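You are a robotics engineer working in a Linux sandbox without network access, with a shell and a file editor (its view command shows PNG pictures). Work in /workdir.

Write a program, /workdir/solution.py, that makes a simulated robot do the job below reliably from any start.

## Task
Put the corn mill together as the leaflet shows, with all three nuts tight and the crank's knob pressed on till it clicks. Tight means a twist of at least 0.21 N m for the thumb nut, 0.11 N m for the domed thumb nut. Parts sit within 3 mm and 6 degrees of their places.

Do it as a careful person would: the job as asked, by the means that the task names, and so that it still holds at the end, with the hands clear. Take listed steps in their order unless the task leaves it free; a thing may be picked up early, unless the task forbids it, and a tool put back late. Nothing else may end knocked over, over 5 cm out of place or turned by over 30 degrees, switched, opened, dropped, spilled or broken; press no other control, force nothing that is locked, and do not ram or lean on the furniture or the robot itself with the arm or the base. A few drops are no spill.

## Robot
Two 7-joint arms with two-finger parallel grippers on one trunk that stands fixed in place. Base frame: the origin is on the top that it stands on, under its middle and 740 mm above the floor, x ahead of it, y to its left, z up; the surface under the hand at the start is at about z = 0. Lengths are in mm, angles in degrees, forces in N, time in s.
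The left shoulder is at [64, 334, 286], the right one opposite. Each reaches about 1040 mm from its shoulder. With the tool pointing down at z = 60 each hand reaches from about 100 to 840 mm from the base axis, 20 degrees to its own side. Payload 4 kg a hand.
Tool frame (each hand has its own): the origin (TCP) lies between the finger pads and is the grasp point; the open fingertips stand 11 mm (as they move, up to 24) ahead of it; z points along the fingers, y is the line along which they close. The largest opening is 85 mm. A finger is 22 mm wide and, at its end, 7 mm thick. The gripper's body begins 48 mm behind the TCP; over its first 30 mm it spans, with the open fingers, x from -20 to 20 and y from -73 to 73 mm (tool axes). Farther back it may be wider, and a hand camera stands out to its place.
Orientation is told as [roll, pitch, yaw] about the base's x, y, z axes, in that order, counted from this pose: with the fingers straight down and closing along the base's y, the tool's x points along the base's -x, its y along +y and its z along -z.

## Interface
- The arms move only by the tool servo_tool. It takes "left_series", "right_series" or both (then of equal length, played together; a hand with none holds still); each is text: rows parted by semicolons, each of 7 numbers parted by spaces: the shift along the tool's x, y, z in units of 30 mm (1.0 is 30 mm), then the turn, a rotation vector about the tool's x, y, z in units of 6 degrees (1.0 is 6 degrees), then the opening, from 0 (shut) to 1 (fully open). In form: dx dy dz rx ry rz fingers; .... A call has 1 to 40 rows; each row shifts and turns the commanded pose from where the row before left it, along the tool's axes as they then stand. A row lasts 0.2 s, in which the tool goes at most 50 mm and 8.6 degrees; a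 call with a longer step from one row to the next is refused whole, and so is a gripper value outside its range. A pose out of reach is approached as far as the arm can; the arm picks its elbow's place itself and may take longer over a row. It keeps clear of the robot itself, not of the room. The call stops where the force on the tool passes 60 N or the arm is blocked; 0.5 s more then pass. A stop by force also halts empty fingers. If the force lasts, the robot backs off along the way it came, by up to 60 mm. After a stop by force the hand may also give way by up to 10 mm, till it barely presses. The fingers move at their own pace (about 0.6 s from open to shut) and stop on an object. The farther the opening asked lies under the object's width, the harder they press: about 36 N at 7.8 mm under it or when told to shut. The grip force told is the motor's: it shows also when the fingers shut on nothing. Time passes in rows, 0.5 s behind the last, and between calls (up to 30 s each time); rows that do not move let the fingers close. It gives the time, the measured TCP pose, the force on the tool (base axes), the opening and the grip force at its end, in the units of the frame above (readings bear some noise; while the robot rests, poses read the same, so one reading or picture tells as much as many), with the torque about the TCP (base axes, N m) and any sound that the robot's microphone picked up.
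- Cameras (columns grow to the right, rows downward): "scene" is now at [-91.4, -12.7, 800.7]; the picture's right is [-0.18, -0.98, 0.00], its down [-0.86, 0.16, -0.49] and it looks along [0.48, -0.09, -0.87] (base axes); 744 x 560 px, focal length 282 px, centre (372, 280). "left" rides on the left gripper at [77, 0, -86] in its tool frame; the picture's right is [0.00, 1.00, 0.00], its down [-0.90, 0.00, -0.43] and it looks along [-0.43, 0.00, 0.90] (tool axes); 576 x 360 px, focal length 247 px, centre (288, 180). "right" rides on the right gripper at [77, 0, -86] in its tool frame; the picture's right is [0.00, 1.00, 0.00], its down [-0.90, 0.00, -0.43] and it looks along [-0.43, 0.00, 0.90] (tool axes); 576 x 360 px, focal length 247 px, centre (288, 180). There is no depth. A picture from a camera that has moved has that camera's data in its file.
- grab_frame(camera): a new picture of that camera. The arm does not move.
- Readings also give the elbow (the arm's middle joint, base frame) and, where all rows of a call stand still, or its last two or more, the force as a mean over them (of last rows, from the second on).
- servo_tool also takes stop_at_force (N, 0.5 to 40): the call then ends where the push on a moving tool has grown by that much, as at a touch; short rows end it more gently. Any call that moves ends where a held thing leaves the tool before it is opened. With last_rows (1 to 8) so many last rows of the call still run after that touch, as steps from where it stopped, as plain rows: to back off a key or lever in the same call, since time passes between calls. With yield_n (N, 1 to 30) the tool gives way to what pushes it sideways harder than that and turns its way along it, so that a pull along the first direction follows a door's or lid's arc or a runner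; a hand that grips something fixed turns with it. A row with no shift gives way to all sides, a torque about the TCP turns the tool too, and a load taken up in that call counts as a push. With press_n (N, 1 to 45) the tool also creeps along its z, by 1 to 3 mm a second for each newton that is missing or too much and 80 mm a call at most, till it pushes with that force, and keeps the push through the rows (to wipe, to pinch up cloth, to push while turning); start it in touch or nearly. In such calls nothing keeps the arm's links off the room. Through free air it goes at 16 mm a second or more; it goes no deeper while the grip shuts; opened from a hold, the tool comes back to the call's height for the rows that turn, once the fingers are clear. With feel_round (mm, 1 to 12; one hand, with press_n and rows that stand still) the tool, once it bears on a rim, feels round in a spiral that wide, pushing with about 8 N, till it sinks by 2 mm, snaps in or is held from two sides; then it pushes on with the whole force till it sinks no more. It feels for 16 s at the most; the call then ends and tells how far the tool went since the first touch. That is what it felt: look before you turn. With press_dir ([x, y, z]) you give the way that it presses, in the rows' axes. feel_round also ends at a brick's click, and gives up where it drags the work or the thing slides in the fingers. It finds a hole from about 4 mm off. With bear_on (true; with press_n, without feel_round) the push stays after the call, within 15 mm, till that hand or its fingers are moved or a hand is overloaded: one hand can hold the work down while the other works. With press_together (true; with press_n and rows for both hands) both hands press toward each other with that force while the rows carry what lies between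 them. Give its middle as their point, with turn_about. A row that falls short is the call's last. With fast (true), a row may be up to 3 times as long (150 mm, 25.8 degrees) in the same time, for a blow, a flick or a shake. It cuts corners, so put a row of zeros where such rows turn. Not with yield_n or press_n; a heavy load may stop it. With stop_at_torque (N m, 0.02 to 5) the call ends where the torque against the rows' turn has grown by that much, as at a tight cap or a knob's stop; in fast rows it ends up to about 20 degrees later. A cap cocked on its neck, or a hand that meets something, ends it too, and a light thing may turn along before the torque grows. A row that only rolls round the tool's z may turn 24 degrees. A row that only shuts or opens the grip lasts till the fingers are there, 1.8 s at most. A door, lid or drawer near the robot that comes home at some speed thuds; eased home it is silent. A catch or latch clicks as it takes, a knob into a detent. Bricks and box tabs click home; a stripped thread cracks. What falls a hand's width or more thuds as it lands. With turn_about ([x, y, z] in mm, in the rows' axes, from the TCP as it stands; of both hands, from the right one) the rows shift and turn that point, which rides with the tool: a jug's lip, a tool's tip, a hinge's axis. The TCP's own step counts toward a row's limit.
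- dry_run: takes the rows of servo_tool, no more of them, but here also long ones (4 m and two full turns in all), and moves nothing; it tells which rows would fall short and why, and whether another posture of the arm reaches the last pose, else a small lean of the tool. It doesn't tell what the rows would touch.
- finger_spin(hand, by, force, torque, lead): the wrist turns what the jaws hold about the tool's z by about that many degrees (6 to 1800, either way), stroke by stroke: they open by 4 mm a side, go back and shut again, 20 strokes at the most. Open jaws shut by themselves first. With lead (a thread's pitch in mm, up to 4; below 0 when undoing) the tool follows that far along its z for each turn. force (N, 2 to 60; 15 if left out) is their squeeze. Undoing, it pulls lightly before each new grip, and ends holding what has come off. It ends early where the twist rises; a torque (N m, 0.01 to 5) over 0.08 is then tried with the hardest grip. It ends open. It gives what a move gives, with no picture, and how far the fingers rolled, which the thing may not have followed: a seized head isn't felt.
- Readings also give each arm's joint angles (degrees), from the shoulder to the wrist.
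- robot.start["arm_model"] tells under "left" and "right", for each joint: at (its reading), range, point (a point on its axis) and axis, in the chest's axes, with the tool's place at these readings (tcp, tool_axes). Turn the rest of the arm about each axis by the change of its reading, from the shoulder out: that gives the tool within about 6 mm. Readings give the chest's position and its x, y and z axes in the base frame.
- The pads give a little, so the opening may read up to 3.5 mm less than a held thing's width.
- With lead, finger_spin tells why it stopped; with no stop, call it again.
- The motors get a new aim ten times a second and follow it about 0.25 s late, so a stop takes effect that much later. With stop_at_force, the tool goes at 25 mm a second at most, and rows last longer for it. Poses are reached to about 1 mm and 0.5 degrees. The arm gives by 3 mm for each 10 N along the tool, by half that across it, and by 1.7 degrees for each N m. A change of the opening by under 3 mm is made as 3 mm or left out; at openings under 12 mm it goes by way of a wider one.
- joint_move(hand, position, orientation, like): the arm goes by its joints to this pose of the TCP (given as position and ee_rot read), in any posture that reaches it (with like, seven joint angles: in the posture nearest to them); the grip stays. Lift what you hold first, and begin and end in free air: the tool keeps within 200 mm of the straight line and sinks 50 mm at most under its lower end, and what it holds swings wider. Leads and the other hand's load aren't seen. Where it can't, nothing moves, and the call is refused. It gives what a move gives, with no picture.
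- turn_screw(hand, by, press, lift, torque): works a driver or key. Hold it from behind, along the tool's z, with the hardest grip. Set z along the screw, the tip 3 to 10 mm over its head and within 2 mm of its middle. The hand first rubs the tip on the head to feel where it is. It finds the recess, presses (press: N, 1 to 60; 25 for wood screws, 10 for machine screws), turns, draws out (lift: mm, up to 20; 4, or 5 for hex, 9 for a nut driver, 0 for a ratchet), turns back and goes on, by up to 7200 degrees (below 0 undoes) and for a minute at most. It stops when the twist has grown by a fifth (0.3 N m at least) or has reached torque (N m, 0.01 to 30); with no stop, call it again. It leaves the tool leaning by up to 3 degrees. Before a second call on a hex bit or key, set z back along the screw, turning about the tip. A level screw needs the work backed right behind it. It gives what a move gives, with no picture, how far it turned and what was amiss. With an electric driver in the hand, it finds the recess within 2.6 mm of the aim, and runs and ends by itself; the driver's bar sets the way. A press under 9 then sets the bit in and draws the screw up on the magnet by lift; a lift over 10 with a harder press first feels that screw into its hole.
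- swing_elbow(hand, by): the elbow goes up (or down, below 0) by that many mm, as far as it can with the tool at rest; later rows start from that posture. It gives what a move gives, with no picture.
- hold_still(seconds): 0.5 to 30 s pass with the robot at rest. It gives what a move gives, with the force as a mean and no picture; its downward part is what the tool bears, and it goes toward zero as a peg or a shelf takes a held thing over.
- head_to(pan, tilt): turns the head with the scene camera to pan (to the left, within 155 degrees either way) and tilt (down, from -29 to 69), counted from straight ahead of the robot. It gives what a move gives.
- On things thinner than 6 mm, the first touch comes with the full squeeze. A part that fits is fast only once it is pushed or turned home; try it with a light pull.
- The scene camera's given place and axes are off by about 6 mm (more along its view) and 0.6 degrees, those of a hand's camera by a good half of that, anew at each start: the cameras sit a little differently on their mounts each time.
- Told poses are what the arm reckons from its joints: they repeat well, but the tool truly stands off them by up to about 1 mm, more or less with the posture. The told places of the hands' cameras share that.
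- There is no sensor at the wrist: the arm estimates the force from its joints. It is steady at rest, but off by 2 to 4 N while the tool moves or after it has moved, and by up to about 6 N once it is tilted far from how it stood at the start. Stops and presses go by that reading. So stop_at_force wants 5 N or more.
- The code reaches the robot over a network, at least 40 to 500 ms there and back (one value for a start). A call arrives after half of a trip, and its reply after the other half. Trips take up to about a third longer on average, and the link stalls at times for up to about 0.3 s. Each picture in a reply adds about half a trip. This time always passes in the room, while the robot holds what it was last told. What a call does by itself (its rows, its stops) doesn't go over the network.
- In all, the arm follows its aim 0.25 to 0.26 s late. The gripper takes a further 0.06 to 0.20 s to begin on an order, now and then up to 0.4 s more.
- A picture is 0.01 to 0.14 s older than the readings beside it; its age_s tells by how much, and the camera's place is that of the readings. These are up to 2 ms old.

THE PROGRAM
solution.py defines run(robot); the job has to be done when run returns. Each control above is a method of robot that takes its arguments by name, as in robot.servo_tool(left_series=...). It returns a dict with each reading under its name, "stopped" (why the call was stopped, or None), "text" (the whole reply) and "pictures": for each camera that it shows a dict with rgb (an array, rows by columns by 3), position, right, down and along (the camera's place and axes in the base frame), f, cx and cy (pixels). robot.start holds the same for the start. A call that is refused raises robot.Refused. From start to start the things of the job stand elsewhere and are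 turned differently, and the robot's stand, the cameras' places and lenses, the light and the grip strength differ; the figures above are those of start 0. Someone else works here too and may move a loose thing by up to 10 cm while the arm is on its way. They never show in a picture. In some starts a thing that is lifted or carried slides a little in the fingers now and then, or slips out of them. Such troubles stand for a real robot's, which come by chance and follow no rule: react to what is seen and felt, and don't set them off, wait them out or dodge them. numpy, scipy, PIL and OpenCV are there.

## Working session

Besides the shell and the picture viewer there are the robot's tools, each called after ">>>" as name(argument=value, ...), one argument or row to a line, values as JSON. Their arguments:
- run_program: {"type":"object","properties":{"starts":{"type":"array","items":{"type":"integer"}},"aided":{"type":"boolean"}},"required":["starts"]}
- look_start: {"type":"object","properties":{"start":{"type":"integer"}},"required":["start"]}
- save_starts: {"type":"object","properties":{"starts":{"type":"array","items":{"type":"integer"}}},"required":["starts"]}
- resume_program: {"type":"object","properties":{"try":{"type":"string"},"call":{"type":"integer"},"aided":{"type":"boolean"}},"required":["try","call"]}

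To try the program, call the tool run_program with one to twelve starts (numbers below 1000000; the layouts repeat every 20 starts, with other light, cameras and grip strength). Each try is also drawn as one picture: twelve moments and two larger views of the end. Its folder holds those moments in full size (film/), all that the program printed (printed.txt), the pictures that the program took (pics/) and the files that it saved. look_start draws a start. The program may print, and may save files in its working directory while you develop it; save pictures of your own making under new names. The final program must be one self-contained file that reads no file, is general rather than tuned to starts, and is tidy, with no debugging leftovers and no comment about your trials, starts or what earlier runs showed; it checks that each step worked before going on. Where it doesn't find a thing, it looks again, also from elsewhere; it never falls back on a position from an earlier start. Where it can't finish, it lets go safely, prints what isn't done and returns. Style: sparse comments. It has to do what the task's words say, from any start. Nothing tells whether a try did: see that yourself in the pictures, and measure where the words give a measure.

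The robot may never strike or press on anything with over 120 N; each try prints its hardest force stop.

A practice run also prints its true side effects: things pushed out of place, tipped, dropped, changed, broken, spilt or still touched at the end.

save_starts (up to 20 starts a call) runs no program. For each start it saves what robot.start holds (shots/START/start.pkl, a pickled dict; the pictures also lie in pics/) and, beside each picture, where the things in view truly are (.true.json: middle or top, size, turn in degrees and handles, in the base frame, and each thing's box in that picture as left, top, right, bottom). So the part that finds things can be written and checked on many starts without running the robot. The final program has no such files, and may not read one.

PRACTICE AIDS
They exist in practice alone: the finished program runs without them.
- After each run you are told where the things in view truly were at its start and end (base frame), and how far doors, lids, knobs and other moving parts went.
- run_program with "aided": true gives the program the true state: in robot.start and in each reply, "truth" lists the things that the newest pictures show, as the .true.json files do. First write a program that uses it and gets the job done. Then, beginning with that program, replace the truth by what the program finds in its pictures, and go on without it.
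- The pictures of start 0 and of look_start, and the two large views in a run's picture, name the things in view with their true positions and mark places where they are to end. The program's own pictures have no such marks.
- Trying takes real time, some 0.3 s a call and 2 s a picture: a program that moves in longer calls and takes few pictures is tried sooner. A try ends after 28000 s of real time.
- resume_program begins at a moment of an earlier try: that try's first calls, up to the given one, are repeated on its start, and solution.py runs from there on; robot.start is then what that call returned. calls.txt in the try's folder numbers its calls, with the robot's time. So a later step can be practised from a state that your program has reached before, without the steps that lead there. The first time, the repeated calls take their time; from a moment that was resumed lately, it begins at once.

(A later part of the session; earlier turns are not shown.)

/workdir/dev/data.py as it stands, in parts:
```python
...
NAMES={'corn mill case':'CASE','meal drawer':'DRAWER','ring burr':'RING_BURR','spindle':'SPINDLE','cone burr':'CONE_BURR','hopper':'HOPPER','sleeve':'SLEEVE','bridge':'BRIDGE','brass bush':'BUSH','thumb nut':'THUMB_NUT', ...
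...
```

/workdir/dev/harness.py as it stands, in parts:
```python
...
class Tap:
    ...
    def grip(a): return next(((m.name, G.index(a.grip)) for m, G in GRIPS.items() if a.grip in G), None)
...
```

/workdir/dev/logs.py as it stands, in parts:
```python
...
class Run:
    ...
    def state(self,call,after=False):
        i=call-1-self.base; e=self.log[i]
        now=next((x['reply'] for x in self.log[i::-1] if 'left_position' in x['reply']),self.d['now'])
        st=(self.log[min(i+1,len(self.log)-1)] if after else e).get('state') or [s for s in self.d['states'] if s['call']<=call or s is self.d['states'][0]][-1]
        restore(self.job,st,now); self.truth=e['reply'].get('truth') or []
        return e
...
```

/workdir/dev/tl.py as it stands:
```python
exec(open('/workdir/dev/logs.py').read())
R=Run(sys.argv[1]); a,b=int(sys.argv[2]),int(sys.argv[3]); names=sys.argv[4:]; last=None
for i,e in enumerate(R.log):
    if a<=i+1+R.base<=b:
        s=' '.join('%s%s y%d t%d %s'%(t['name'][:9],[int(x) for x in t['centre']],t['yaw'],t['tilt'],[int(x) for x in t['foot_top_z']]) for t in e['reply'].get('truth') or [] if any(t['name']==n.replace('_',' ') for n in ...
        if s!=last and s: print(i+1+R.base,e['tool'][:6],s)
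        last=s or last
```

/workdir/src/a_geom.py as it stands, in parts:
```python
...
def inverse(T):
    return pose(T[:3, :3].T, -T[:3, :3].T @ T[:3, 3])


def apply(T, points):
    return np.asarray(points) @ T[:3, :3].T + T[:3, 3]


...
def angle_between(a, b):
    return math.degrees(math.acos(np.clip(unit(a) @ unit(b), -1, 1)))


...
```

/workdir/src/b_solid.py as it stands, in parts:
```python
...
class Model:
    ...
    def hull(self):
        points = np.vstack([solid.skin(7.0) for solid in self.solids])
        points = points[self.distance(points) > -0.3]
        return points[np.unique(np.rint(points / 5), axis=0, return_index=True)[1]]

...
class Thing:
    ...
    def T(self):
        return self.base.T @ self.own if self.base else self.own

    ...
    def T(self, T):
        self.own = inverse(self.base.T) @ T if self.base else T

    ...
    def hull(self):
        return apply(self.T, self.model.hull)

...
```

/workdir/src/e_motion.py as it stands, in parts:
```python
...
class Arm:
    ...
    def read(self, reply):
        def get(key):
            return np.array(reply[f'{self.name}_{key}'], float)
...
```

```bash
cd /workdir && for s in 0 3 6 7; do echo "######## $s"; cut -c1-200 runs/014_start$s/notes.txt | grep -v "found\|glance\|rivals\|confirm case" | awk '/=== step 13/{f=1} f' | head -75; done
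```

```text
######## 0
[464 1318s] === step 13
[464 1318s] stop left 21.52 [-0.71 -0.   -0.71] [ 0.71  0.   -0.71]
[464 1318s] reach for domed nut right 0 8.28
[468 1326s] confirm domed nut 0.86 1.0 [-0.04  0.92  0.  ] -0.0
[470 1328s] confirm domed nut 0.76 1.0 [-0.43 -0.13  0.  ] -0.0
[473 1334s] gripped 24.3 24.9 35.6 [-2.5  1.   0.8]
[474 1334s] in hand 0.62 [-0.47  0.05 -0.16] -0.15 0.67 [ 0.75 -0.01 -3.92] -14.5
[476 1338s]    >> servo_tool stopped in row 3 (right hand): the held thing left the tool; the comma
[476 1338s] TROUBLE the domed nut slipped out of the fingers
[481 1348s] swept 111 1 2.0
[481 1348s] still lost []
[481 1348s] stop left 21.52 [-0.71 -0.   -0.71] [ 0.71  0.   -0.71]
[481 1348s] set aside domed nut [ 368.   -336.98    0.  ]
[481 1348s] reach for domed nut right 30 12.9
[484 1357s] confirm domed nut 0.62 1.0 [-0.98 -1.51  0.  ] 0.0
[486 1360s] confirm domed nut 0.62 1.0 [0.24 0.04 0.  ] 0.0
[489 1365s] gripped 24.0 24.9 35.8 [-1.1  0.4  2. ]
[490 1365s] in hand 0.51 [-1.01 -0.03  0.03] -0.11 0.58 [-4.66  0.05  4.15] -8.79
[494 1372s] in hand 0.79 [ 0.02  0.02 -0.07] -0.35 0.79 [-2.71  0.04  2.69] -8.33
[496 1378s] let go domed nut [0.   0.   0.26] [-0.5  0.6  1.6]
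[499 1382s] reach for domed nut right 0 5.66
[503 1390s] confirm domed nut 0.51 1.0 [ 0.42 -0.12  0.  ] 0.0
[505 1393s] confirm domed nut 0.66 1.0 [-0.87  0.19  0.  ] 0.0
[508 1398s] gripped 24.0 24.9 35.7 [-1.3 -0.7  0.8]
[509 1398s] in hand 0.71 [ 0.07  0.01 -0.26] -0.07 0.81 [ 1.59  0.01 -2.29] 2.68
[514 1410s] crank -0.58 0.3
[514 1410s] crank -177.27 0.27
[520 1428s] in hand 0.75 [ 0.19 -0.01 -0.07] -0.14 0.79 [ 0.3  -0.01 -0.79] -3.44
[522 1430s] in hand 0.7 [ 0.08 -0.   -0.1 ] -0.13 0.81 [ 0.6  -0.02 -2.9 ] -11.91
[524 1435s] sink stopped in row 8 (right hand): the force on the tool changed by as muc [0.26 0.08 4.03] [-1.2  0.9 -0.2]
[525 1452s]    >> servo_tool the right tool went since the first touch: [-0.8, -0.8, -0.9]
[525 1452s] feel [-0.04 -0.12  3.13] [-0.1  0.5  8.6]
[526 1454s] press [0.   0.2  3.13] [0.  0.2 6.8]
[527 1454s] in hand 0.75 [-0.79 -0.02  0.34] -0.46 0.78 [-0.96 -0.01  2.85] 14.91
[528 1523s]    >> finger_spin fingers rolled: 790.0 | strokes: 5
[528 1523s] spin [-7.67 -1.46 -9.  ] [-1.8  0.8 -0.4] [-0.11 -0.31  0.05]
[529 1523s] height domed nut -0.99 0.26
[530 1567s]    >> finger_spin fingers rolled: 321.0 | strokes: 3 | stopped: the grip shut on nothing
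[530 1567s] spin [ -7.35  -2.84 -21.5 ] [-2.1 -0.9  0.8] [ 0.21 -0.31 -0.04]
[531 1567s] height domed nut 0.77 0.43
[532 1569s]    >> finger_spin fingers rolled: 0.0 | strokes: 0 | stopped: the grip shut on nothing
[532 1569s] spin [ -8.42  -1.35 -21.5 ] [-2.  -1.1  0.6] [ 0.2  -0.3  -0.04]
[533 1569s] height domed nut 1.04 0.37
[534 1572s]    >> finger_spin fingers rolled: 0.0 | strokes: 0 | stopped: the jaws are shut, and hold nothing
[534 1572s] spin [ -8.59  -1.04 -21.5 ] [-1.9 -1.1  0.7] [ 0.2  -0.3  -0.02]
[535 1572s] height domed nut 0.94 0.35
[536 1575s]    >> finger_spin fingers rolled: 0.0 | strokes: 0 | stopped: the jaws are shut, and hold nothing
[536 1575s] spin [ -8.62  -1.   -21.5 ] [-1.9 -1.1  0.7] [ 0.2  -0.29 -0.03]
[537 1575s] height domed nut 1.02 0.34
[538 1579s]    >> finger_spin fingers rolled: 0.0 | strokes: 0 | stopped: the jaws are shut, and hold nothing
[538 1579s] spin [ -8.62  -1.   -21.5 ] [-2.  -1.1  0.8] [ 0.2  -0.3  -0.03]
[539 1579s] height domed nut 1.03 0.34
[539 1579s] TROUBLE the domed nut does not get tight
[543 1590s] stop left 21.47 [-0.71 -0.   -0.71] [ 0.71  0.   -0.71]
[546 1593s] crank -0.71 0.48
[549 1600s] reach for domed nut right 0 6.8
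[557 1672s]    >> finger_spin fingers rolled: 810.0 | strokes: 6
[557 1672s] spin [-1.79 -0.09 -6.7 ] [-0.7 -0.9 -0.3] [ 0.26 -0.3   0.08]
[558 1672s] height domed nut 4.15 0.61
[559 1711s]    >> finger_spin fingers rolled: 251.0 | strokes: 4 | stopped: the twist at the wrist rose to the torque asked for
[559 1711s] spin [ 0.09 -1.26 -6.3 ] [-1.8  0.  -0.5] [ 0.03 -0.22 -0.09]
[560 1711s] height domed nut 5.01 0.39
[563 1716s] height domed nut 9.4 0.61
[567 1726s] === step 14
[567 1726s] reach for knob left 70 9.09
[572 1742s] confirm knob 0.85 1.0 [-0.19  0.81  0.  ] 0.01
[574 1745s] confirm knob 0.76 1.0 [ 0.36 -0.07  0.  ] 0.08
[577 1751s] gripped 31.6 31.8 35.6 [ 0.4 -1.2  2.2]
[578 1751s] in hand 0.75 [0.19 0.08 0.6 ] -1.38 0.79 [0.14 0.09 0.96] -2.84
[583 1763s] in hand 0.7 [ 0.1  -0.02  0.04] -0.87 0.7 [-1.79  0.01  2.72] -5.49
[583 1763s] crank -3.44 0.32
[583 1763s] crank -3.39 0.31
[585 1768s] in hand 0.71 [ 0.01 -0.    0.02] -0.42 0.71 [ 0.02 -0.    0.01] -0.58
[585 1768s] crank -3.45 0.33
[585 1768s] crank -3.38 0.33
######## 3
[411 1068s] === step 13
[411 1068s] stop right 21.34 [-0.95  0.   -0.31] [ 0.31 -0.   -0.95]
[411 1068s] set aside domed nut [ 454.95 -251.08    0.  ]
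[411 1068s] reach for domed nut right 0 1.51
[414 1076s] confirm domed nut 0.58 1.0 [ 0.55 -1.04  0.  ] -0.0
[416 1077s] confirm domed nut 0.65 1.0 [-0.33  0.34  0.  ] 0.0
[419 1082s] gripped 24.8 24.9 26.8 [-2.4 -1.  -0.4]
[420 1082s] in hand 0.78 [ 0.03 -0.02 -0.03] 0.04 0.76 [ 1.14 -0.   -0.15] 8.55
[424 1086s] in hand 0.82 [-0.09  0.02 -0.09] -0.1 0.83 [ 0.52 -0.02 -0.57] 2.81
[426 1091s] let go domed nut [0.   0.   0.12] [-1.  -0.7  2.3]
[429 1094s] reach for domed nut left 0 9.44
[434 1105s] confirm domed nut 0.54 1.0 [0.02 0.44 0.  ] -0.0
[436 1107s] confirm domed nut 0.62 1.0 [ 0.36 -0.03  0.  ] 0.0
[439 1112s] gripped 24.8 24.9 26.9 [-0.3 -0.9  0.3]
[440 1112s] in hand 0.6 [-0.07 -0.03 -0.08] -0.07 0.71 [-0.33  0.   -1.53] -11.4
[446 1125s] crank -0.09 0.45
[451 1135s] in hand 0.55 [ 0.42 -0.03 -0.2 ] 0.25 0.61 [ 3.14  0.19 -6.43] -14.94
[453 1137s] in hand 0.67 [ 0.05 -0.09 -0.27] 0.25 0.73 [ 0.99 -0.   -2.08] -2.51
[455 1140s] sink stopped in row 8 (left hand): the force on the tool changed by as much [ 0.3  -0.68  2.02] [ 0.3 -0.4  0.6]
[456 1158s]    >> servo_tool the left tool went since the first touch: [1.5, -2.0, -1.1]
[456 1158s] feel [ 2.1  -2.28  1.02] [-3.2  3.6  8.2]
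[457 1159s] press [-0.1  -0.1   1.02] [-3.2  3.7  8.2]
[458 1227s]    >> finger_spin fingers rolled: 870.0 | strokes: 6
[458 1227s] spin [ 3.2   1.67 -1.5 ] [ 0.4 -1.   0.2] [0.06 0.16 0.01]
[459 1227s] height domed nut 7.04 0.56
[460 1291s]    >> finger_spin fingers rolled: 720.0 | strokes: 5
[460 1291s] spin [4.08 1.32 0.3 ] [ 0.8 -0.9  0.3] [0.16 0.21 0.09]
[461 1291s] height domed nut 3.97 0.35
[462 1360s]    >> finger_spin fingers rolled: 553.0 | strokes: 6 | stopped: the twist at the wrist rose to the torque asked for
[462 1360s] spin [3.76 0.84 1.5 ] [-0.3  0.4  1. ] [-0.05  0.14  0.18]
[463 1360s] height domed nut 2.11 0.29
[466 1364s] height domed nut 1.78 0.47
[470 1374s] === step 14
[470 1374s] reach for knob left 70 11.24
[474 1390s] confirm knob 0.83 1.0 [ 1.38 -1.93  0.  ] 0.1
[476 1392s] confirm knob 0.8 1.0 [0.07 0.24 0.  ] 0.03
[479 1396s] gripped 31.6 31.8 27.0 [ 0.5 -0.5 -0.2]
[480 1396s] in hand 0.82 [ 0.32 -0.01  0.48] -1.01 0.82 [ 0.32 -0.01  0.5 ] -1.18
[485 1407s] in hand 0.6 [-0.47 -0.05  0.68] -0.47 0.6 [-0.66 -0.04  1.04] -0.6
[485 1407s] crank -0.43 0.33
[485 1407s] crank -0.43 0.33
[487 1411s] in hand 0.65 [-0.2  -0.07  0.32] -0.11 0.66 [-3.24 -0.03  4.76] -6.84
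[487 1411s] crank -1.55 0.28
[487 1411s] crank -1.53 0.28
[489 1418s] knob on [ 0.33 -0.76 15.3 ] [ 1.1 -0.7  0.2]
[490 1421s] press knob 10 [-0.07 -0.96 11.7 ] [ 1.2 -2.2  8.3]
[491 1423s] press knob 18 [1.63 1.14 3.8 ] [ 2.8  2.7 15.9]
[492 1425s] press knob 26 [  1.23   1.74 -10.3 ] [ 3.   2.5 20.1]
[493 1427s] TROUBLE the knob slipped out of the fingers
[498 1438s] swept 71 1 3.0
[498 1438s] still lost ['knob']
[509 1459s] swept 366 4 0.88
[514 1466s] still lost ['knob']
[530 1518s] swept 932 7 39.75
[534 1524s] still lost ['knob']
[545 1579s] swept 74 3 17.5
[550 1591s] still lost ['knob']
[566 1650s] swept 257 5 18.0
[570 1654s] still lost ['knob']
[572 1670s] swept 71 1 3.0
[572 1670s] still lost ['knob']
[579 1680s] swept 366 3 4.0
[583 1685s] still lost ['knob']
[606 1742s] swept 881 9 39.5
[611 1753s] still lost ['knob']
[621 1795s] swept 94 4 10.0
[625 1804s] still lost ['knob']
[636 1847s] swept 279 5 31.0
[640 1854s] still lost ['knob']
[643 1872s] swept 71 1 3.0
[643 1872s] still lost ['knob']
[655 1916s] swept 366 4 1.38
[659 1922s] still lost ['knob']
[675 1971s] swept 722 6 46.12
[683 1998s] still lost ['knob']
######## 6
[394 1052s] === step 13
[394 1052s] stop right 21.28 [-0.71  0.   -0.71] [ 0.71 -0.   -0.71]
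[394 1052s] reach for domed nut left 0 1.61
[398 1067s] confirm domed nut 0.74 1.0 [0.49 1.02 0.  ] 0.0
[400 1069s] confirm domed nut 0.82 1.0 [0.19 0.04 0.  ] 0.0
[403 1073s] gripped 24.4 24.9 28.5 [-0.3 -0.5 -0.3]
[404 1073s] in hand 0.58 [ 0.07 -0.02 -0.05] -0.03 0.58 [ 1.79 -0.02 -0.91] 8.63
[410 1085s] crank 1.23 0.33
[410 1085s] crank -1.34 0.37
[414 1096s]    >> joint_move heard: thud | stopped (left hand): the held thing left the tool; the commanded pose is now the measured one
[414 1096s] TROUBLE the domed nut slipped out of the fingers
[420 1112s] swept 103 1 0.0
[420 1112s] still lost []
[420 1112s] stop right 22.62 [-0.71  0.   -0.71] [ 0.71 -0.   -0.71]
[420 1112s] reach for domed nut left 0 3.4
[423 1119s] confirm domed nut 0.7 1.0 [0.62 0.91 0.  ] 0.0
[425 1120s] confirm domed nut 0.66 1.0 [0.13 0.17 0.  ] -0.0
[428 1125s] gripped 24.8 24.9 28.6 [-0.7 -0.7 -0.3]
[429 1125s] in hand 0.6 [-0.22 -0.04 -0.13] -0.09 0.62 [ 0.75 -0.02 -3.07] -11.91
[435 1137s] crank 0.97 0.36
[441 1153s] in hand 0.82 [ 0.3   0.03 -0.1 ] -0.16 0.87 [ 0.14  0.01 -0.79] -6.04
[443 1155s] in hand 0.81 [ 0.07  0.   -0.1 ] -0.14 0.84 [ 0.07  0.01 -0.59] -3.25
[445 1158s] sink None [ 0.4  -0.06  0.43] [-0.6  1.4  3.9]
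[446 1160s] press [ 0.9  -0.26  0.43] [-1.   1.6  7.2]
[447 1225s]    >> finger_spin fingers rolled: 990.0 | strokes: 6
[447 1225s] spin [ 1.29 -0.6  -6.9 ] [0.7 0.2 0. ] [ 0.11 -0.03 -0.05]
[448 1225s] height domed nut 7.22 0.77
[449 1297s]    >> finger_spin fingers rolled: 900.0 | strokes: 6
[449 1297s] spin [ 0.77  0.13 -5.9 ] [ 0.2  0.3 -0.6] [ 0.   -0.01 -0.03]
[450 1297s] height domed nut 4.21 0.78
[451 1336s]    >> finger_spin fingers rolled: 277.0 | strokes: 4 | stopped: the twist at the wrist rose to the torque asked for
[451 1336s] spin [ 0.58  1.1  -6.3 ] [-0.5  0.2  0.2] [ 0.09 -0.1   0.06]
[452 1336s] height domed nut 2.38 0.33
[455 1340s] height domed nut 3.35 0.47
[459 1349s] === step 14
[459 1349s] reach for knob left 83 21.97
[463 1367s] confirm knob 0.75 1.0 [ 1.6  -0.24  0.  ] -0.49
[465 1369s] confirm knob 0.72 1.0 [0.3  0.63 0.  ] -0.07
[468 1374s] gripped 31.6 31.8 28.9 [-0.1  0.9 -1.2]
[469 1374s] in hand 0.68 [0.09 0.04 0.49] -0.61 0.69 [0.   0.04 0.68] -0.75
[475 1394s] in hand 0.73 [-0.21  0.   -0.53] 1.46 0.74 [-0.32 -0.   -0.42] 1.87
[475 1394s] crank -6.96 0.34
[475 1394s] crank -7.11 0.34
[477 1399s] in hand 0.73 [-0.04 -0.01  0.01] 0.31 0.73 [-0.11 -0.01  0.12] 0.42
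[477 1399s] crank 1.69 0.3
[477 1399s] crank 131.71 0.24
[479 1408s] knob on [-0.08 -0.52 -0.21] [ 0.5  0.8 -2. ]
[480 1410s] press knob 10 [-0.58 -2.82 -5.51] [-0.1 -2.5  8.9]
[481 1412s]    >> servo_tool heard: snap
[481 1412s] press knob 18 [ -0.38  -4.22 -11.01] [ 1.3 -6.2 17. ]
[482 1414s] press knob 26 [ -0.18  -4.72 -21.31] [ 0.5 -8.  21.9]
[483 1416s] TROUBLE the knob slipped out of the fingers
[488 1431s] swept 71 1 0.5
[488 1431s] still lost ['knob']
[496 1446s] swept 337 3 3.0
[496 1446s] still lost ['knob']
[508 1470s] swept 865 6 47.5
[508 1470s] still lost []
[508 1470s] reach for knob left -60 25.27
[513 1490s] confirm knob 0.16 1.0 [-0.27  0.46  0.  ] 0.09
[513 1490s] TROUBLE the knob is not where it was
[517 1496s] swept 36 1 0.0
[517 1496s] still lost ['knob']
[521 1507s] swept 217 1 13.0
[521 1507s] still lost ['knob']
[542 1559s] swept 1220 9 51.5
[542 1559s] still lost ['knob']
[554 1592s] swept 126 5 17.0
[559 1607s] still lost ['knob']
[578 1667s] swept 238 6 19.5
[582 1675s] still lost ['knob']
[585 1688s] swept 36 1 0.0
[585 1688s] still lost ['knob']
[587 1692s] swept 217 1 11.0
[587 1692s] still lost ['knob']
######## 7
[451 1361s] === step 13
[451 1361s] stop right 21.5 [-0.71  0.   -0.71] [ 0.71 -0.   -0.71]
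[451 1361s] set aside domed nut [ 317.94 -314.27    0.  ]
[451 1361s] reach for domed nut right 15 6.2
[455 1376s] confirm domed nut 0.74 1.0 [-1.12  0.74  0.  ] 0.0
[457 1379s] confirm domed nut 0.77 1.0 [-0.21  0.16  0.  ] 0.0
[460 1384s] gripped 25.0 24.9 26.8 [-1.4  0.   1.1]
[461 1384s] in hand 0.67 [-0.45 -0.02  0.18] 0.06 0.7 [-1.84  0.04  1.74] -2.72
[465 1391s] in hand 0.78 [0.02 0.02 0.04] -0.05 0.78 [ 0.82  0.   -0.68] 2.61
[467 1397s] let go domed nut [ 0.   0.  -0.1] [-0.9  1.2 -0.3]
[470 1401s] reach for domed nut left 0 6.8
[474 1412s] confirm domed nut 0.74 1.0 [ 0.78 -0.14  0.  ] -0.0
[476 1414s] confirm domed nut 0.77 1.0 [-0.04  0.61  0.  ] -0.0
[479 1420s] gripped 25.0 24.9 26.6 [-0.3  0.9  1.3]
[480 1420s] in hand 0.66 [ 0.26  0.   -0.21] -0.08 0.68 [ 1.74  0.01 -1.43] 5.52
[487 1435s] crank 2.29 0.37
[492 1447s] in hand 0.71 [ 0.33 -0.03  0.04] -0.12 0.74 [-0.42 -0.01  0.18] -6.05
[494 1450s] in hand 0.61 [ 0.01 -0.04 -0.09] -0.14 0.68 [ 2.15 -0.03 -2.55] 5.52
[496 1454s] sink None [ 0.65 -0.03  0.67] [0.  1.1 6.2]
[497 1456s] press [ 0.75 -0.23  0.67] [0.9 1.3 6.2]
[498 1520s]    >> finger_spin fingers rolled: 940.0 | strokes: 6
[498 1520s] spin [-1.21  1.24 -6.2 ] [-0.3  0.5 -0.5] [ 0.1   0.02 -0.1 ]
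[499 1520s] height domed nut 6.18 0.59
[499 1520s] REFUSED finger_spin the controller broke the call off; the robot may have moved
[499 1520s] TROUBLE the left arm refuses: the controller broke the call off; the robot may have moved
[502 1602s] stop right 23.67 [-0.71  0.   -0.71] [ 0.71 -0.   -0.71]
[505 1605s] crank 2.02 0.3
[505 1605s] crank 0.57 0.3
[508 1615s] reach for domed nut left 0 7.09
[516 1670s]    >> finger_spin fingers rolled: 377.0 | strokes: 5 | stopped: the twist at the wrist rose to the torque asked for
[516 1670s] spin [-0.06  1.52 -7.4 ] [ 0.5  0.5 -1.1] [ 0.03  0.1  -0.12]
[517 1670s] height domed nut 3.85 0.51
[520 1675s] height domed nut 5.79 0.64
[524 1685s] === step 14
[524 1685s] reach for knob right -30 8.03
[528 1697s] confirm knob 0.75 1.0 [0.27 1.64 0.  ] 0.13
[530 1699s] confirm knob 0.63 1.0 [-0.59 -0.82  0.  ] -0.1
[533 1706s] gripped 32.0 31.8 27.5 [-1.6  1.9  0. ]
[534 1706s] in hand 0.53 [-0.72 -0.1   0.42] 0.21 0.71 [-3.95 -0.09  1.88] -3.03
[538 1716s] in hand 0.48 [ 0.13 -0.07 -0.44] -0.15 0.71 [ 5.49 -0.15 -0.9 ] 6.61
[538 1716s] crank 19.84 0.14
[538 1716s] crank 50.96 0.22
[540 1721s] in hand 0.78 [0.3  0.12 0.04] 0.23 0.69 [-6.2   0.03 -3.55] -11.94
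[540 1721s] crank 10.15 0.24
[540 1721s] crank 52.47 0.22
[542 1728s] knob on [ 0.1  -0.73 16.04] [-1.2  2.1  0.9]
[543 1730s] press knob 10 [ 2.    0.47 13.24] [ 0.2 -0.5  8.3]
[544 1732s] press knob 18 [2.3  2.77 6.64] [-0.3  2.5 14.9]
[545 1735s] press knob 26 [ -0.4   -0.43 -30.76] [-1.4  1.9  0.1]
[546 1738s] press knob 34 [  1.1    0.67 -46.06] [-5.2 -2.9 33.8]
[546 1738s] let go knob [  1.27   1.59 -45.94] [-5.2 -2.9 33.8]
[551 1745s] === end
```

```bash
cd /workdir && export OMP_NUM_THREADS=1 OPENBLAS_NUM_THREADS=1; python - <<'EOF'
exec(open('/workdir/dev/logs.py').read())
import collections
for s in (0,1,2,3,6,7):
    R=Run(f'014_start{s}'); W=collections.Counter(); S=collections.Counter(); N=collections.Counter(); t=0; own=0; last=None; marks=[]
    for i,e in enumerate(R.log):
        W[e['tool']]+=e['wall'][1]-e['wall'][0]; N[e['tool']]+=1
        if 'time' in e['reply']: S[e['tool']]+=e['reply']['time']-t; t=e['reply']['time']
        if last: own+=e['wall'][0]-last
        last=e['wall'][1]
    print(s,'wall %.0f own %.0f'%(R.log[-1]['wall'][1]-R.log[0]['wall'][0],own),{k:(N[k],int(W[k]),int(S[k])) for k in W})
    print('   ',[(st['step'],int(R.log[st['call']-1]['wall'][1]-R.log[0]['wall'][0])) for st in R.d['states']])
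EOF
python dev/tl.py 014_start0 505 604 crank domed_thumb_nut crank_knob | cut -c1-200 | awk 'NR%1==0' | tail -42;  grep -A12 "^\[585" runs/014_start0/notes.txt | tail -9 | cut -c1-150
```

```text
0 wall 4521 own 168 {'servo_tool': (302, 1209, 647), 'grab_frame': (160, 257, 0), 'joint_move': (108, 722, 522), 'hold_still': (16, 32, 33), 'finger_spin': (14, 2131, 598)}
    [(0, 364), (1, 570), (2, 665), (3, 749), (4, 868), (5, 1002), (6, 1104), (7, 1189), (8, 1311), (9, 1396), (10, 2078), (11, 2646), (12, 2734), (13, 2813), (14, 4345), (15, 4507)]
1 wall 3824 own 121 {'servo_tool': (242, 994, 426), 'grab_frame': (124, 157, 0), 'joint_move': (89, 671, 396), 'hold_still': (16, 30, 25), 'finger_spin': (9, 1850, 544)}
    [(0, 261), (1, 458), (2, 554), (3, 643), (4, 744), (5, 857), (6, 955), (7, 1062), (8, 1164), (9, 1256), (10, 1935), (11, 2418), (12, 2516), (13, 2602), (14, 3640), (15, 3815)]
2 wall 1509 own 94 {'servo_tool': (154, 763, 332), 'grab_frame': (77, 116, 0), 'joint_move': (61, 511, 295), 'hold_still': (10, 23, 21)}
    [(0, 230), (1, 491), (2, 604), (3, 697), (4, 812), (5, 1027), (6, 1140), (7, 1231), (8, 1335), (9, 1451)]
3 wall 5308 own 296 {'servo_tool': (267, 1098, 465), 'grab_frame': (240, 257, 0), 'joint_move': (250, 1774, 1245), 'hold_still': (15, 24, 22), 'finger_spin': (9, 1858, 565)}
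    [(0, 150), (1, 397), (2, 497), (3, 567), (4, 645), (5, 752), (6, 835), (7, 927), (8, 1026), (9, 1122), (10, 1830), (11, 2328), (12, 2430), (13, 2536), (14, 3693)]
6 wall 5128 own 258 {'servo_tool': (256, 1105, 483), 'grab_frame': (233, 269, 0), 'joint_move': (250, 1735, 1149), 'hold_still': (15, 29, 23), 'finger_spin': (9, 1729, 534)}
    [(0, 207), (1, 379), (2, 534), (3, 623), (4, 733), (5, 851), (6, 962), (7, 1049), (8, 1149), (9, 1242), (10, 1957), (11, 2466), (12, 2569), (13, 2666), (14, 3608)]
7 wall 4745 own 637 {'servo_tool': (276, 1351, 690), 'grab_frame': (135, 218, 0), 'joint_move': (119, 929, 550), 'hold_still': (16, 37, 34), 'finger_spin': (8, 1571, 474)}
    [(0, 238), (1, 597), (2, 741), (3, 917), (4, 1073), (5, 1206), (6, 1301), (7, 1393), (8, 1504), (9, 1617), (10, 2256), (11, 2907), (12, 3047), (13, 3207), (14, 4541), (15, 4731)]
505 grab_f crank[318, -98, 203] y161 t7 [181, 225] domed thu[368, -337, 10] y-76 t0 [0, 19] crank kno[253, -253, 15] y-2 t83 [-4, 34]
510 servo_ crank[318, -98, 203] y161 t7 [181, 225] domed thu[368, -337, 40] y-76 t0 [30, 49] crank kno[253, -253, 15] y-2 t83 [-4, 34]
511 servo_ crank[318, -98, 203] y161 t7 [181, 225] domed thu[368, -338, 105] y-76 t0 [95, 114] crank kno[253, -253, 15] y-2 t83 [-4, 34]
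512 joint_ crank[318, -98, 203] y161 t7 [181, 225] domed thu[368, -337, 104] y-76 t0 [95, 114] crank kno[253, -253, 15] y-2 t83 [-4, 34]
518 joint_ crank[318, -98, 203] y161 t7 [181, 225] domed thu[394, -221, 379] y-96 t0 [370, 389] crank kno[253, -253, 15] y-2 t83 [-4, 34]
519 joint_ crank[318, -98, 203] y161 t7 [181, 225] domed thu[356, -109, 252] y-78 t0 [242, 261] crank kno[253, -253, 15] y-2 t83 [-4, 34]
520 grab_f crank[318, -98, 203] y161 t7 [181, 225] domed thu[356, -110, 252] y-78 t0 [242, 261] crank kno[253, -253, 15] y-2 t83 [-4, 34]
521 servo_ crank[318, -98, 203] y161 t7 [181, 225] domed thu[358, -111, 226] y-78 t0 [216, 236] crank kno[253, -253, 15] y-2 t83 [-4, 34]
522 grab_f crank[318, -98, 203] y161 t7 [181, 225] domed thu[358, -111, 226] y-78 t0 [217, 236] crank kno[253, -253, 15] y-2 t83 [-4, 34]
523 servo_ crank[318, -98, 203] y161 t7 [181, 225] domed thu[356, -110, 223] y-78 t12 [210, 236] crank kno[253, -253, 15] y-2 t83 [-4, 34]
524 servo_ crank[318, -98, 203] y161 t7 [181, 225] domed thu[357, -110, 219] y-78 t6 [208, 230] crank kno[253, -253, 15] y-2 t83 [-4, 34]
525 servo_ crank[318, -99, 203] y163 t7 [181, 225] domed thu[357, -111, 219] y-78 t0 [209, 228] crank kno[253, -253, 15] y-2 t83 [-4, 34]
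526 servo_ crank[318, -99, 203] y163 t7 [181, 225] domed thu[357, -110, 219] y-78 t0 [209, 228] crank kno[253, -253, 15] y-2 t83 [-4, 34]
528 finger crank[317, -97, 203] y161 t8 [180, 225] domed thu[355, -110, 217] y-147 t1 [207, 226] crank kno[253, -253, 15] y-2 t83 [-4, 34]
529 grab_f crank[317, -97, 203] y161 t8 [180, 225] domed thu[356, -110, 217] y-147 t1 [207, 226] crank kno[253, -253, 15] y-2 t83 [-4, 34]
530 finger crank[317, -98, 203] y162 t8 [180, 225] domed thu[356, -111, 216] y-119 t1 [206, 225] crank kno[253, -253, 15] y-2 t83 [-4, 34]
532 finger crank[317, -98, 203] y162 t8 [180, 225] domed thu[356, -110, 216] y-119 t1 [206, 225] crank kno[253, -253, 15] y-2 t83 [-4, 34]
557 finger crank[318, -97, 204] y161 t5 [184, 224] domed thu[356, -111, 213] y155 t0 [204, 223] crank kno[253, -253, 15] y-2 t83 [-4, 34]
559 finger crank[318, -97, 205] y161 t2 [187, 223] domed thu[356, -111, 213] y-85 t1 [203, 222] crank kno[253, -253, 15] y-2 t83 [-4, 34]
561 servo_ crank[318, -97, 205] y161 t2 [187, 223] domed thu[356, -110, 213] y-85 t1 [203, 222] crank kno[253, -253, 15] y-2 t83 [-4, 34]
564 servo_ crank[318, -97, 205] y160 t2 [187, 223] domed thu[356, -110, 213] y-85 t1 [203, 222] crank kno[253, -253, 15] y-2 t83 [-4, 34]
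577 servo_ crank[318, -97, 205] y160 t2 [187, 223] domed thu[356, -110, 213] y-85 t1 [203, 222] crank kno[253, -253, 15] y-20 t83 [-4, 35]
579 servo_ crank[318, -97, 205] y160 t2 [187, 223] domed thu[356, -110, 213] y-85 t1 [203, 222] crank kno[253, -253, 45] y-19 t83 [26, 65]
580 servo_ crank[318, -97, 205] y160 t2 [187, 223] domed thu[356, -110, 213] y-85 t1 [203, 222] crank kno[253, -253, 111] y-19 t83 [91, 130]
581 joint_ crank[318, -97, 205] y160 t2 [187, 223] domed thu[356, -110, 213] y-85 t1 [203, 222] crank kno[132, -15, 377] y-3 t70 [353, 400]
582 joint_ crank[318, -97, 205] y160 t2 [187, 223] domed thu[356, -110, 213] y-85 t1 [203, 222] crank kno[282, -85, 275] y50 t1 [252, 298]
584 servo_ crank[318, -97, 205] y160 t2 [187, 223] domed thu[356, -110, 213] y-85 t1 [203, 222] crank kno[282, -85, 249] y49 t2 [226, 272]
587 servo_ crank[318, -97, 204] y161 t5 [183, 224] domed thu[356, -110, 213] y-81 t1 [204, 223] crank kno[280, -85, 238] y49 t2 [215, 261]
588 servo_ crank[317, -97, 203] y161 t6 [181, 224] domed thu[356, -110, 214] y-80 t1 [204, 223] crank kno[280, -85, 236] y49 t2 [213, 259]
589 servo_ crank[317, -97, 202] y162 t8 [179, 225] domed thu[355, -110, 214] y-79 t1 [204, 224] crank kno[279, -85, 234] y49 t1 [211, 256]
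590 servo_ crank[316, -98, 202] y162 t8 [178, 225] domed thu[355, -110, 214] y-78 t1 [204, 224] crank kno[279, -86, 227] y49 t7 [202, 252]
591 servo_ crank[316, -97, 201] y162 t9 [178, 225] domed thu[355, -110, 214] y-78 t1 [204, 224] crank kno[279, -86, 226] y48 t8 [202, 250]
592 servo_ crank[318, -97, 204] y162 t4 [185, 223] domed thu[356, -110, 213] y-78 t1 [203, 222] crank kno[278, -84, 221] y47 t4 [197, 245]
[585 1768s] crank -3.45 0.33
[585 1768s] crank -3.38 0.33
[587 1776s] knob on [-0.98  0.01 13.89] [-1.4 -4.7  5.1]
[588 1779s] press knob 10 [-1.38  0.31 11.89] [-3.2 -3.5  9.5]
[589 1781s] press knob 18 [-2.48 -0.19  9.49] [-5.2 -2.9 16.9]
[590 1784s] press knob 26 [-1.48 -0.69  0.69] [-4.8 -2.8 25.5]
[591 1786s] press knob 34 [-1.68 -1.19 -5.81] [-5.3 -2.3 30.2]
[591 1786s] let go knob [ 1.19  2.57 -5.5 ] [-5.3 -2.3 30.2]
[596 1793s] === end
```

```bash
cd /workdir && export OMP_NUM_THREADS=1 OPENBLAS_NUM_THREADS=1; sort -k2 -n /tmp/mon.txt | tail -2; cat > dev/slides.py <<'EOF'
"""True pose of held things in the tool frame, call by call; prints changes."""
exec(open('/workdir/dev/logs.py').read())
INV={v:k for k,v in NAMES.items()}
def tname(m): return next((k for k,v in NAMES.items() if globals()[v] is m),None)
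def true_of(R,th):
    c=[t for t in R.truth if t['name']==tname(th.model)]
    return min(c,key=lambda t:np.linalg.norm(np.array(t['centre'])-th.centre),default=None)
def box_centre(th): return apply(th.T,(th.model.hull.min(0)+th.model.hull.max(0))/2)
if __name__=='__main__':
  for name in sys.argv[1:]:
    R=Run(name); last={}
    for c in range(R.base+1,R.base+len(R.log)):
        e=R.state(c,True)
        for a in R.job.arms:
            if not a.load: last.pop(a.name,None); continue
            t=true_of(R,a.load)
            if t is None: continue
            p=apply(inverse(a.T),t['centre']); err=p-apply(inverse(a.T),box_centre(a.load)); dt=t['tilt']-min(angle_between(a.load.T[:3,2],Z),angle_between(a.load.T[:3,2],-Z))
            l=last.get(a.name)
            if l is not None and l[0] is a.load.model and (np.linalg.norm(p-l[1])>2.2 or np.linalg.norm(err-l[2])>2.2 or abs(dt-l[3])>4) and np.linalg.norm(a.force)<5:
                print(name,c,e['tool'][:6],a.load.name,'grip',a.grip.tilt,'moved',(p-l[1]).round(1),'err',err.round(1),'tilt err %.0f'%dt)
            last[a.name]=(a.load.model,p,err,dt)
EOF
python dev/slides.py 014_start{0,1,2,3,6,7}
```

```text
14:14:04 1649 375 239 236 235 233 224 30 16 16 16 16 16 16  load 0.93
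13:44:51 1685 245 244 243 242 240 197 156 156 30 16 16 16 16 16 16 16 16  load 2.70
014_start0 522 grab_f domed nut grip 0 moved [0. 0. 0.] err [-2.9 -0.1  2.8] tilt err -12
014_start0 523 servo_ domed nut grip 0 moved [0.1 0.  0. ] err [-2.8 -0.   2.9] tilt err 12
014_start0 524 servo_ domed nut grip 0 moved [-0.  -0.2  0.2] err [-2.8 -0.3  3. ] tilt err 6
014_start1 276 grab_f bush grip -15 moved [0. 0. 0.] err [ 0.2  0.3 -1.3] tilt err -6
014_start1 277 servo_ bush grip -15 moved [-0.6  0.4 -0.2] err [-0.4  0.6 -1.4] tilt err 5
014_start1 463 joint_ knob grip -30 moved [-0.   0.3 -0.3] err [ 1.   0.9 -1.1] tilt err 5
014_start2 113 servo_ ring burr grip -30 moved [-0.1  0.   0.5] err [-0.9 -0.5  0.9] tilt err 4
014_start2 116 servo_ ring burr grip -30 moved [-0.   0.2 -0.1] err [-1.2 -0.4 -0. ] tilt err -0
014_start2 182 grab_f hopper grip -30 moved [0. 0. 0.] err [-0.4  0.3  1.1] tilt err 1
014_start3 48 grab_f bush grip 0 moved [0. 0. 0.] err [ 2.9  0.7 -3.4] tilt err -2
014_start3 274 grab_f bush grip 0 moved [0. 0. 0.] err [ 2.7 -0.6 -2.8] tilt err -0
014_start3 440 grab_f domed nut grip 0 moved [0. 0. 0.] err [-0.7 -0.1  0.9] tilt err -11
014_start3 450 joint_ domed nut grip 0 moved [-0.2 -1.   0. ] err [-1.5 -0.2  1.6] tilt err 11
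014_start3 455 servo_ domed nut grip 0 moved [ 0.4 -0.4 -0.6] err [-0.8 -0.2  1.5] tilt err -0
014_start6 173 grab_f hopper grip -30 moved [0. 0. 0.] err [-0.1 -0.3 -0.3] tilt err -0
014_start6 472 joint_ knob grip 83 moved [-0.3 -0.5 -0.4] err [-0.1 -0.2 -0.7] tilt err 14
014_start6 473 joint_ knob grip 83 moved [-0.2 -0.   0.3] err [-0.3 -0.2 -0.4] tilt err 79
014_start6 474 joint_ knob grip 83 moved [0.1 0.1 0. ] err [-0.1 -0.1 -0.4] tilt err 1
014_start7 56 joint_ crank grip 15 moved [-0.1 -0.1  0.1] err [-2.2 -0.4 -0.5] tilt err 25
014_start7 57 joint_ crank grip 15 moved [0.2 0.3 0.2] err [-1.9 -0.  -0.3] tilt err 1
014_start7 150 servo_ spindle grip 0 moved [-0.2 -0.3  3. ] err [ 0. -0.  3.] tilt err -0
014_start7 205 grab_f hopper grip 30 moved [0. 0. 0.] err [ 0.7 -0.6 -1.6] tilt err 2
014_start7 332 grab_f thumb nut grip 0 moved [0. 0. 0.] err [ 3.   0.2 -3.5] tilt err -1
014_start7 534 grab_f knob grip -30 moved [0. 0. 0.] err [ 3.7  0.3 -3. ] tilt err -3
014_start7 537 joint_ knob grip -30 moved [ 1.5 -1.   0.4] err [ 4.6 -0.3 -2.4] tilt err 12
014_start7 538 grab_f knob grip -30 moved [0. 0. 0.] err [ 1.3 -0.2 -0.2] tilt err 6
014_start7 545 servo_ knob grip -30 moved [ -1.4  -0.3 -11.3] err [ -0.2   0.8 -15. ] tilt err 67
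```

```bash
cd /workdir && for s in 0 1 2 3 6 7; do echo "######## $s"; cut -c1-170 runs/014_start$s/notes.txt | awk '/=== step 13/{f=1} !f' | grep "TROUBLE\|height\|drawer \|feel\|REFUSED\|heard\|pushed\|label" | grep -v "confirm\|glance\|found\|reach" | sed 's/^\[\([0-9]*\) [0-9]*s\]/\1/; s/height/h/' | cut -c1-90 | uniq -f1 | head -50 | tr '\n' ';'; echo; done
```

```text
######## 0
57 label [-0.33 -0.32 -0.34];59 label [-0.05 -0.41 -0.38];100 let go drawer [0.43 0.   1.32] [0.4 1.8 1. ];106 drawer 30.33 0.68;111 pushed stopped in row 10 (right hand): the force on the tool changed by as mu 7.86 [-0;115 drawer 1.05 0.79;140 h ring burr -0.29 0.58;164 h spindle 6.7 0.59;189 h cone burr 0.42 0.61;214 h hopper 1.57 0.56;237 h sleeve -1.47 0.41;260 h sleeve -1.41 0.74;266 TROUBLE the bridge is not where it was;295 h bridge 1.74 0.57;319 h bush -0.84 0.8;361 h thumb nut 6.01 0.59;363 h thumb nut 3.27 0.55;365 h thumb nut -1.05 0.48;368 h thumb nut -2.84 0.46;407 h thumb nut 3.6 0.56;409 h thumb nut 0.91 0.6;411 h thumb nut -1.12 0.72;414 h thumb nut 0.33 0.6;439 h setting ring -0.32 0.87;463 h crank 0.11 0.34;
######## 1
45 label [-0.51 -0.5  -0.5 ];47 label [-0.12 -0.42 -0.43];71 let go drawer [-0.39 -0.    1.15] [ 1.  -3.3 -0.1];79 drawer 30.5 0.66;84 pushed stopped in row 10 (left hand): the force on the tool changed by as muc 6.3 [-1.2;88 drawer 1.36 0.59;113 h ring burr 1.01 0.63;138 h spindle -1.53 0.62;163 h cone burr -0.43 0.51;188 h hopper 0.99 0.77;211 h sleeve 0.97 0.82;236 h sleeve -1.34 0.48;261 h bridge 0.66 0.74;285 h bush 2.05 0.59;308 h thumb nut 2.95 0.65;310 h thumb nut -0.09 0.6;312 h thumb nut -0.93 0.62;315 h thumb nut -2.42 0.54;338 h thumb nut 2.87 0.66;340 h thumb nut -0.42 0.55;342 h thumb nut -0.48 0.5;345 h thumb nut 0.26 0.59;369 h setting ring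 -0.75 0.83;393 h crank 0.96 0.48;
######## 2
38 label [-0.11 -0.49 -0.47];80 let go drawer [-0.39  0.    1.18] [-0.6  0.8  0.6];86 drawer 28.7 0.65;91 pushed stopped in row 11 (right hand): the force on the tool changed by as mu 7.83 [-1.;95 drawer 0.25 0.59;121 h ring burr 0.18 0.47;146 h spindle 0.31 0.71;171 h cone burr -0.06 0.6;192 feel [-3.04 -3.01  2.06] [-3.2  5.2  6.2];198 h hopper 1.13 0.44;222 h sleeve -1.31 0.64;245 h sleeve -1.84 0.81;265 feel [-0.41  1.52  0.36] [ 1.1  1.3 -2.3];270 h bridge 0.02 0.83;294 h bush 2.18 0.67;
######## 3
29 label [-0.45 -0.48 -0.46];32 label [-0.12 -0.5  -0.49];76 let go drawer [-0.28  0.    0.62] [-3.3 -0.4  0.3];82 drawer 29.28 0.6;87 pushed stopped in row 10 (right hand): the force on the tool changed by as mu 7.59 [-3.;91 drawer -0.56 0.56;116 h ring burr 0.55 0.73;140 h spindle 1.08 0.6;164 h cone burr 0.26 0.51;188 h hopper 0.18 0.59;211 h sleeve -0.37 0.74;234 h sleeve -1.51 0.73;259 h bridge 0.47 0.76;283 h bush 1.13 0.51;323 h thumb nut 4.76 0.71;325 h thumb nut 2.09 0.74;327 h thumb nut -0.23 0.74;330 h thumb nut 0.64 0.8;353 h thumb nut 4.45 0.71;355 h thumb nut 1.41 0.7;357 h thumb nut 0.39 0.72;360 h thumb nut 0.72 0.75;385 h setting ring 0.46 0.56;410 h crank 0.39 0.45;
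######## 6
34 label [-0.14 -0.5  -0.5 ];61 let go drawer [0.59 0.   1.65] [-1.5 -0.6 -1. ];67 drawer 30.43 0.63;72 pushed stopped in row 10 (right hand): the force on the tool changed by as mu 7.82 [-1.;76 drawer 0.39 0.63;83 TROUBLE the ring burr is not where it was;112 h ring burr 0.73 0.53;137 h spindle 1.03 0.74;162 h cone burr -0.13 0.62;187 h hopper -1.02 0.58;211 h sleeve -0.85 0.7;234 h sleeve 0.38 0.5;259 h bridge 0.89 0.65;284 h bush 2.19 0.79;306 h thumb nut 3.97 0.58;308 h thumb nut 1.39 0.56;310 h thumb nut -0.04 0.66;313 h thumb nut -0.69 0.76;334 feel [-0.6   0.3  -3.19] [ 0.3  1.6 -0.2];337 h thumb nut 3.76 0.67;339 h thumb nut 0.57 0.63;341 h thumb nut 0.3 0.6;344 h thumb nut 1.67 0.56;369 h setting ring -0.55 0.6;393 h crank 0.29 0.52;
######## 7
37 label [-0.45 -0.43 -0.51];40 label [-0.11 -0.52 -0.48];90 let go drawer [-0.24 -0.    2.36] [-0.2  0.6 -1. ];97 drawer 45.97 0.55;102 pushed stopped in row 10 (left hand): the force on the tool changed by as muc 7.2 [-1.;106 drawer 1.61 0.62;137 h ring burr 0.45 0.6;159 feel [-1.75  4.53  0.78] [ 2.3 -8.6  7.1];164 h spindle -0.84 0.6;191 h cone burr -1.01 0.66;219 h hopper 0.58 0.68;242 h sleeve -0.93 0.84;265 h sleeve 1.16 0.63;290 h bridge 1.09 0.74;315 h bush 0.53 0.69;339 h thumb nut 4.56 0.75;341 h thumb nut 1.86 0.69;343 h thumb nut 0.17 0.65;346 h thumb nut 0.51 0.64;368 feel [ 1.1  -0.83 -1.77] [ 0.2  1.2 -0.1];371 h thumb nut 4.93 0.65;373 h thumb nut 1.91 0.66;375 h thumb nut 0.03 0.56;378 h thumb nut -0.99 0.58;392    >> joint_move heard: thud | stopped (right hand): the held thing left the tool; the;392 TROUBLE the setting ring slipped out of the fingers;421 h setting ring 1.95 0.79;445 feel [-0.26  0.58 -0.19] [-0.1  1.7  2.9];450 h crank 4.0 0.31;
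```

```bash
cd /workdir && export OMP_NUM_THREADS=1 OPENBLAS_NUM_THREADS=1; cat > dev/inhand.py <<'EOF'
exec(open('/workdir/dev/slides.py').read().split("if __name__")[0])
import collections
rows=collections.defaultdict(list)
for name in sys.argv[1:]:
    R=Run(name); cur={}
    for c in range(R.base+1,R.base+len(R.log)):
        e=R.state(c,False)
        for a in R.job.arms:
            t=true_of(R,a.load) if a.load else None
            if not a.load or np.linalg.norm(a.force)>4.5 and a.name in cur:
                if a.name in cur:
                    m,P,owns=cur.pop(a.name)
                    if len(P)>4:
                        p=np.median(P,0); p=np.mean([q for q in P if np.linalg.norm(q-p)<1.8] or [p],0)
                        mid=(m.hull.min(0)+m.hull.max(0))/2
                        rows[m.name].append([p-apply(o,mid) for o in (owns[0],owns[-1])])
                continue
            m,P,owns=cur.setdefault(a.name,(a.load.model,[],[]))
            owns.append(a.load.own)
            if t is not None: P.append(apply(inverse(a.T),t['centre']))
for k,v in rows.items():
    v=np.array(v); print('%-12s'%k,len(v),'grasp mean',v[:,0].mean(0),'sd',v[:,0].std(0),'| last mean',v[:,1].mean(0),'sd',v[:,1].std(0),'| x',v[:,0,0].round(1),v[:,1,0].round(1))
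EOF
python dev/inhand.py 014_start{0,1,2,3,6,7}
```

```text
hopper       7 grasp mean [ 0.29  0.15 -2.42] sd [1.57 0.41 1.15] | last mean [0.01 0.08 0.12] sd [0.43 0.47 0.74] | x [-0.4  1.3  1.3 -2.1  1.7 -1.8  1.9] [-0.1 -0.1  0.4 -0.7  0.7 -0.1 -0. ]
drawer       6 grasp mean [-0.02 -0.07 -0.14] sd [0.5  0.15 0.17] | last mean [-0.23 -0.04  0.08] sd [0.44 0.17 0.65] | x [ 0.1 -1.   0.6  0.1 -0.2  0.3] [-0.5 -0.7 -0.5 -0.1 -0.2  0.6]
ring burr    6 grasp mean [ 0.22 -0.06  0.07] sd [0.28 0.15 0.27] | last mean [-0.4  -0.11  0.37] sd [0.38 0.19 0.18] | x [ 0.2  0.4  0.2  0.6  0.2 -0.3] [-0.6 -0.4 -1.   0.2 -0.5 -0.1]
spindle      6 grasp mean [ 0.28 -0.16  0.26] sd [0.82 0.22 0.97] | last mean [-0.01 -0.06  0.29] sd [0.87 0.16 0.88] | x [-1.   0.1  1.4  0.9  0.7 -0.5] [-0.8 -0.   1.4  0.3  0.4 -1.4]
cone burr    6 grasp mean [ 0.18  0.08 -0.  ] sd [0.13 0.17 0.18] | last mean [0.07 0.08 0.17] sd [0.22 0.15 0.25] | x [0.1 0.3 0.2 0.4 0.  0. ] [-0.1 -0.   0.4  0.3 -0.2  0.1]
sleeve       12 grasp mean [-0.23 -0.04 -0.  ] sd [0.4  0.19 0.13] | last mean [ 0.41 -0.11 -0.51] sd [0.47 0.24 0.44] | x [-0.7 -0.5 -0.8 -0.5  0.6  0.1  0.2  0.1 -0.1 -0.1 -0.4 -0.5] [ 0.3  0.1  0.2  0.7  0.5  0.5  1.1  1.3  0.3 -0.1 -0.5  0.4]
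bridge       6 grasp mean [ 0.2   0.07 -0.1 ] sd [0.3  0.26 0.15] | last mean [-0.17  0.08  0.13] sd [0.28 0.27 0.29] | x [-0.3  0.7  0.3  0.   0.2  0.3] [-0.5  0.1  0.1  0.1 -0.5 -0.3]
bush         7 grasp mean [-0.04  0.05 -0.25] sd [0.43 0.27 0.16] | last mean [ 1.04  0.08 -1.76] sd [0.89 0.25 0.93] | x [ 0.2 -0.4 -0.4  0.5  0.6 -0.4 -0.3] [0.7 0.1 0.2 2.5 2.2 0.4 1. ]
thumb nut    14 grasp mean [-0.11  0.13 -0.28] sd [0.45 0.2  0.12] | last mean [ 1.06  0.17 -1.32] sd [0.5  0.24 0.66] | x [-0.5 -0.7  0.  -0.3 -0.   0.   1.2  0.2 -0.2 -0.  -0.  -0.7 -0.1 -0.4] [0.9 0.9 0.8 0.8 0.6 0.3 1.4 1.2 1.  1.  1.2 0.7 2.5 1.4]
setting ring 5 grasp mean [-0.11  0.05 -0.02] sd [0.42 0.16 0.11] | last mean [ 0.2   0.09 -0.46] sd [0.36 0.14 0.64] | x [-0.1 -0.4  0.5  0.1 -0.7] [-0.4  0.1  0.3  0.3  0.7]
crank        5 grasp mean [-0.04 -0.14 -0.01] sd [0.38 0.14 0.17] | last mean [-0.09 -0.05 -0.04] sd [0.31 0.16 0.23] | x [ 0.2  0.2 -0.1 -0.8  0.2] [ 0.1 -0.  -0.7 -0.1  0.3]
domed nut    10 grasp mean [ 0.31  0.17 -0.01] sd [0.59 0.23 0.09] | last mean [-0.24  0.2   0.58] sd [1.05 0.24 0.98] | x [-1.   0.   0.5  1.   0.4  0.5  1.   0.1 -0.1  0.7] [-0.1 -2.9  0.3  0.1  0.5 -1.5  0.9 -0.1  0.3  0.1]
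knob         4 grasp mean [ 0.27  0.17 -0.11] sd [0.36 0.23 0.35] | last mean [ 0.4   0.25 -0.83] sd [0.35 0.27 0.59] | x [ 0.3 -0.1  0.1  0.8] [1.  0.  0.3 0.3]
```

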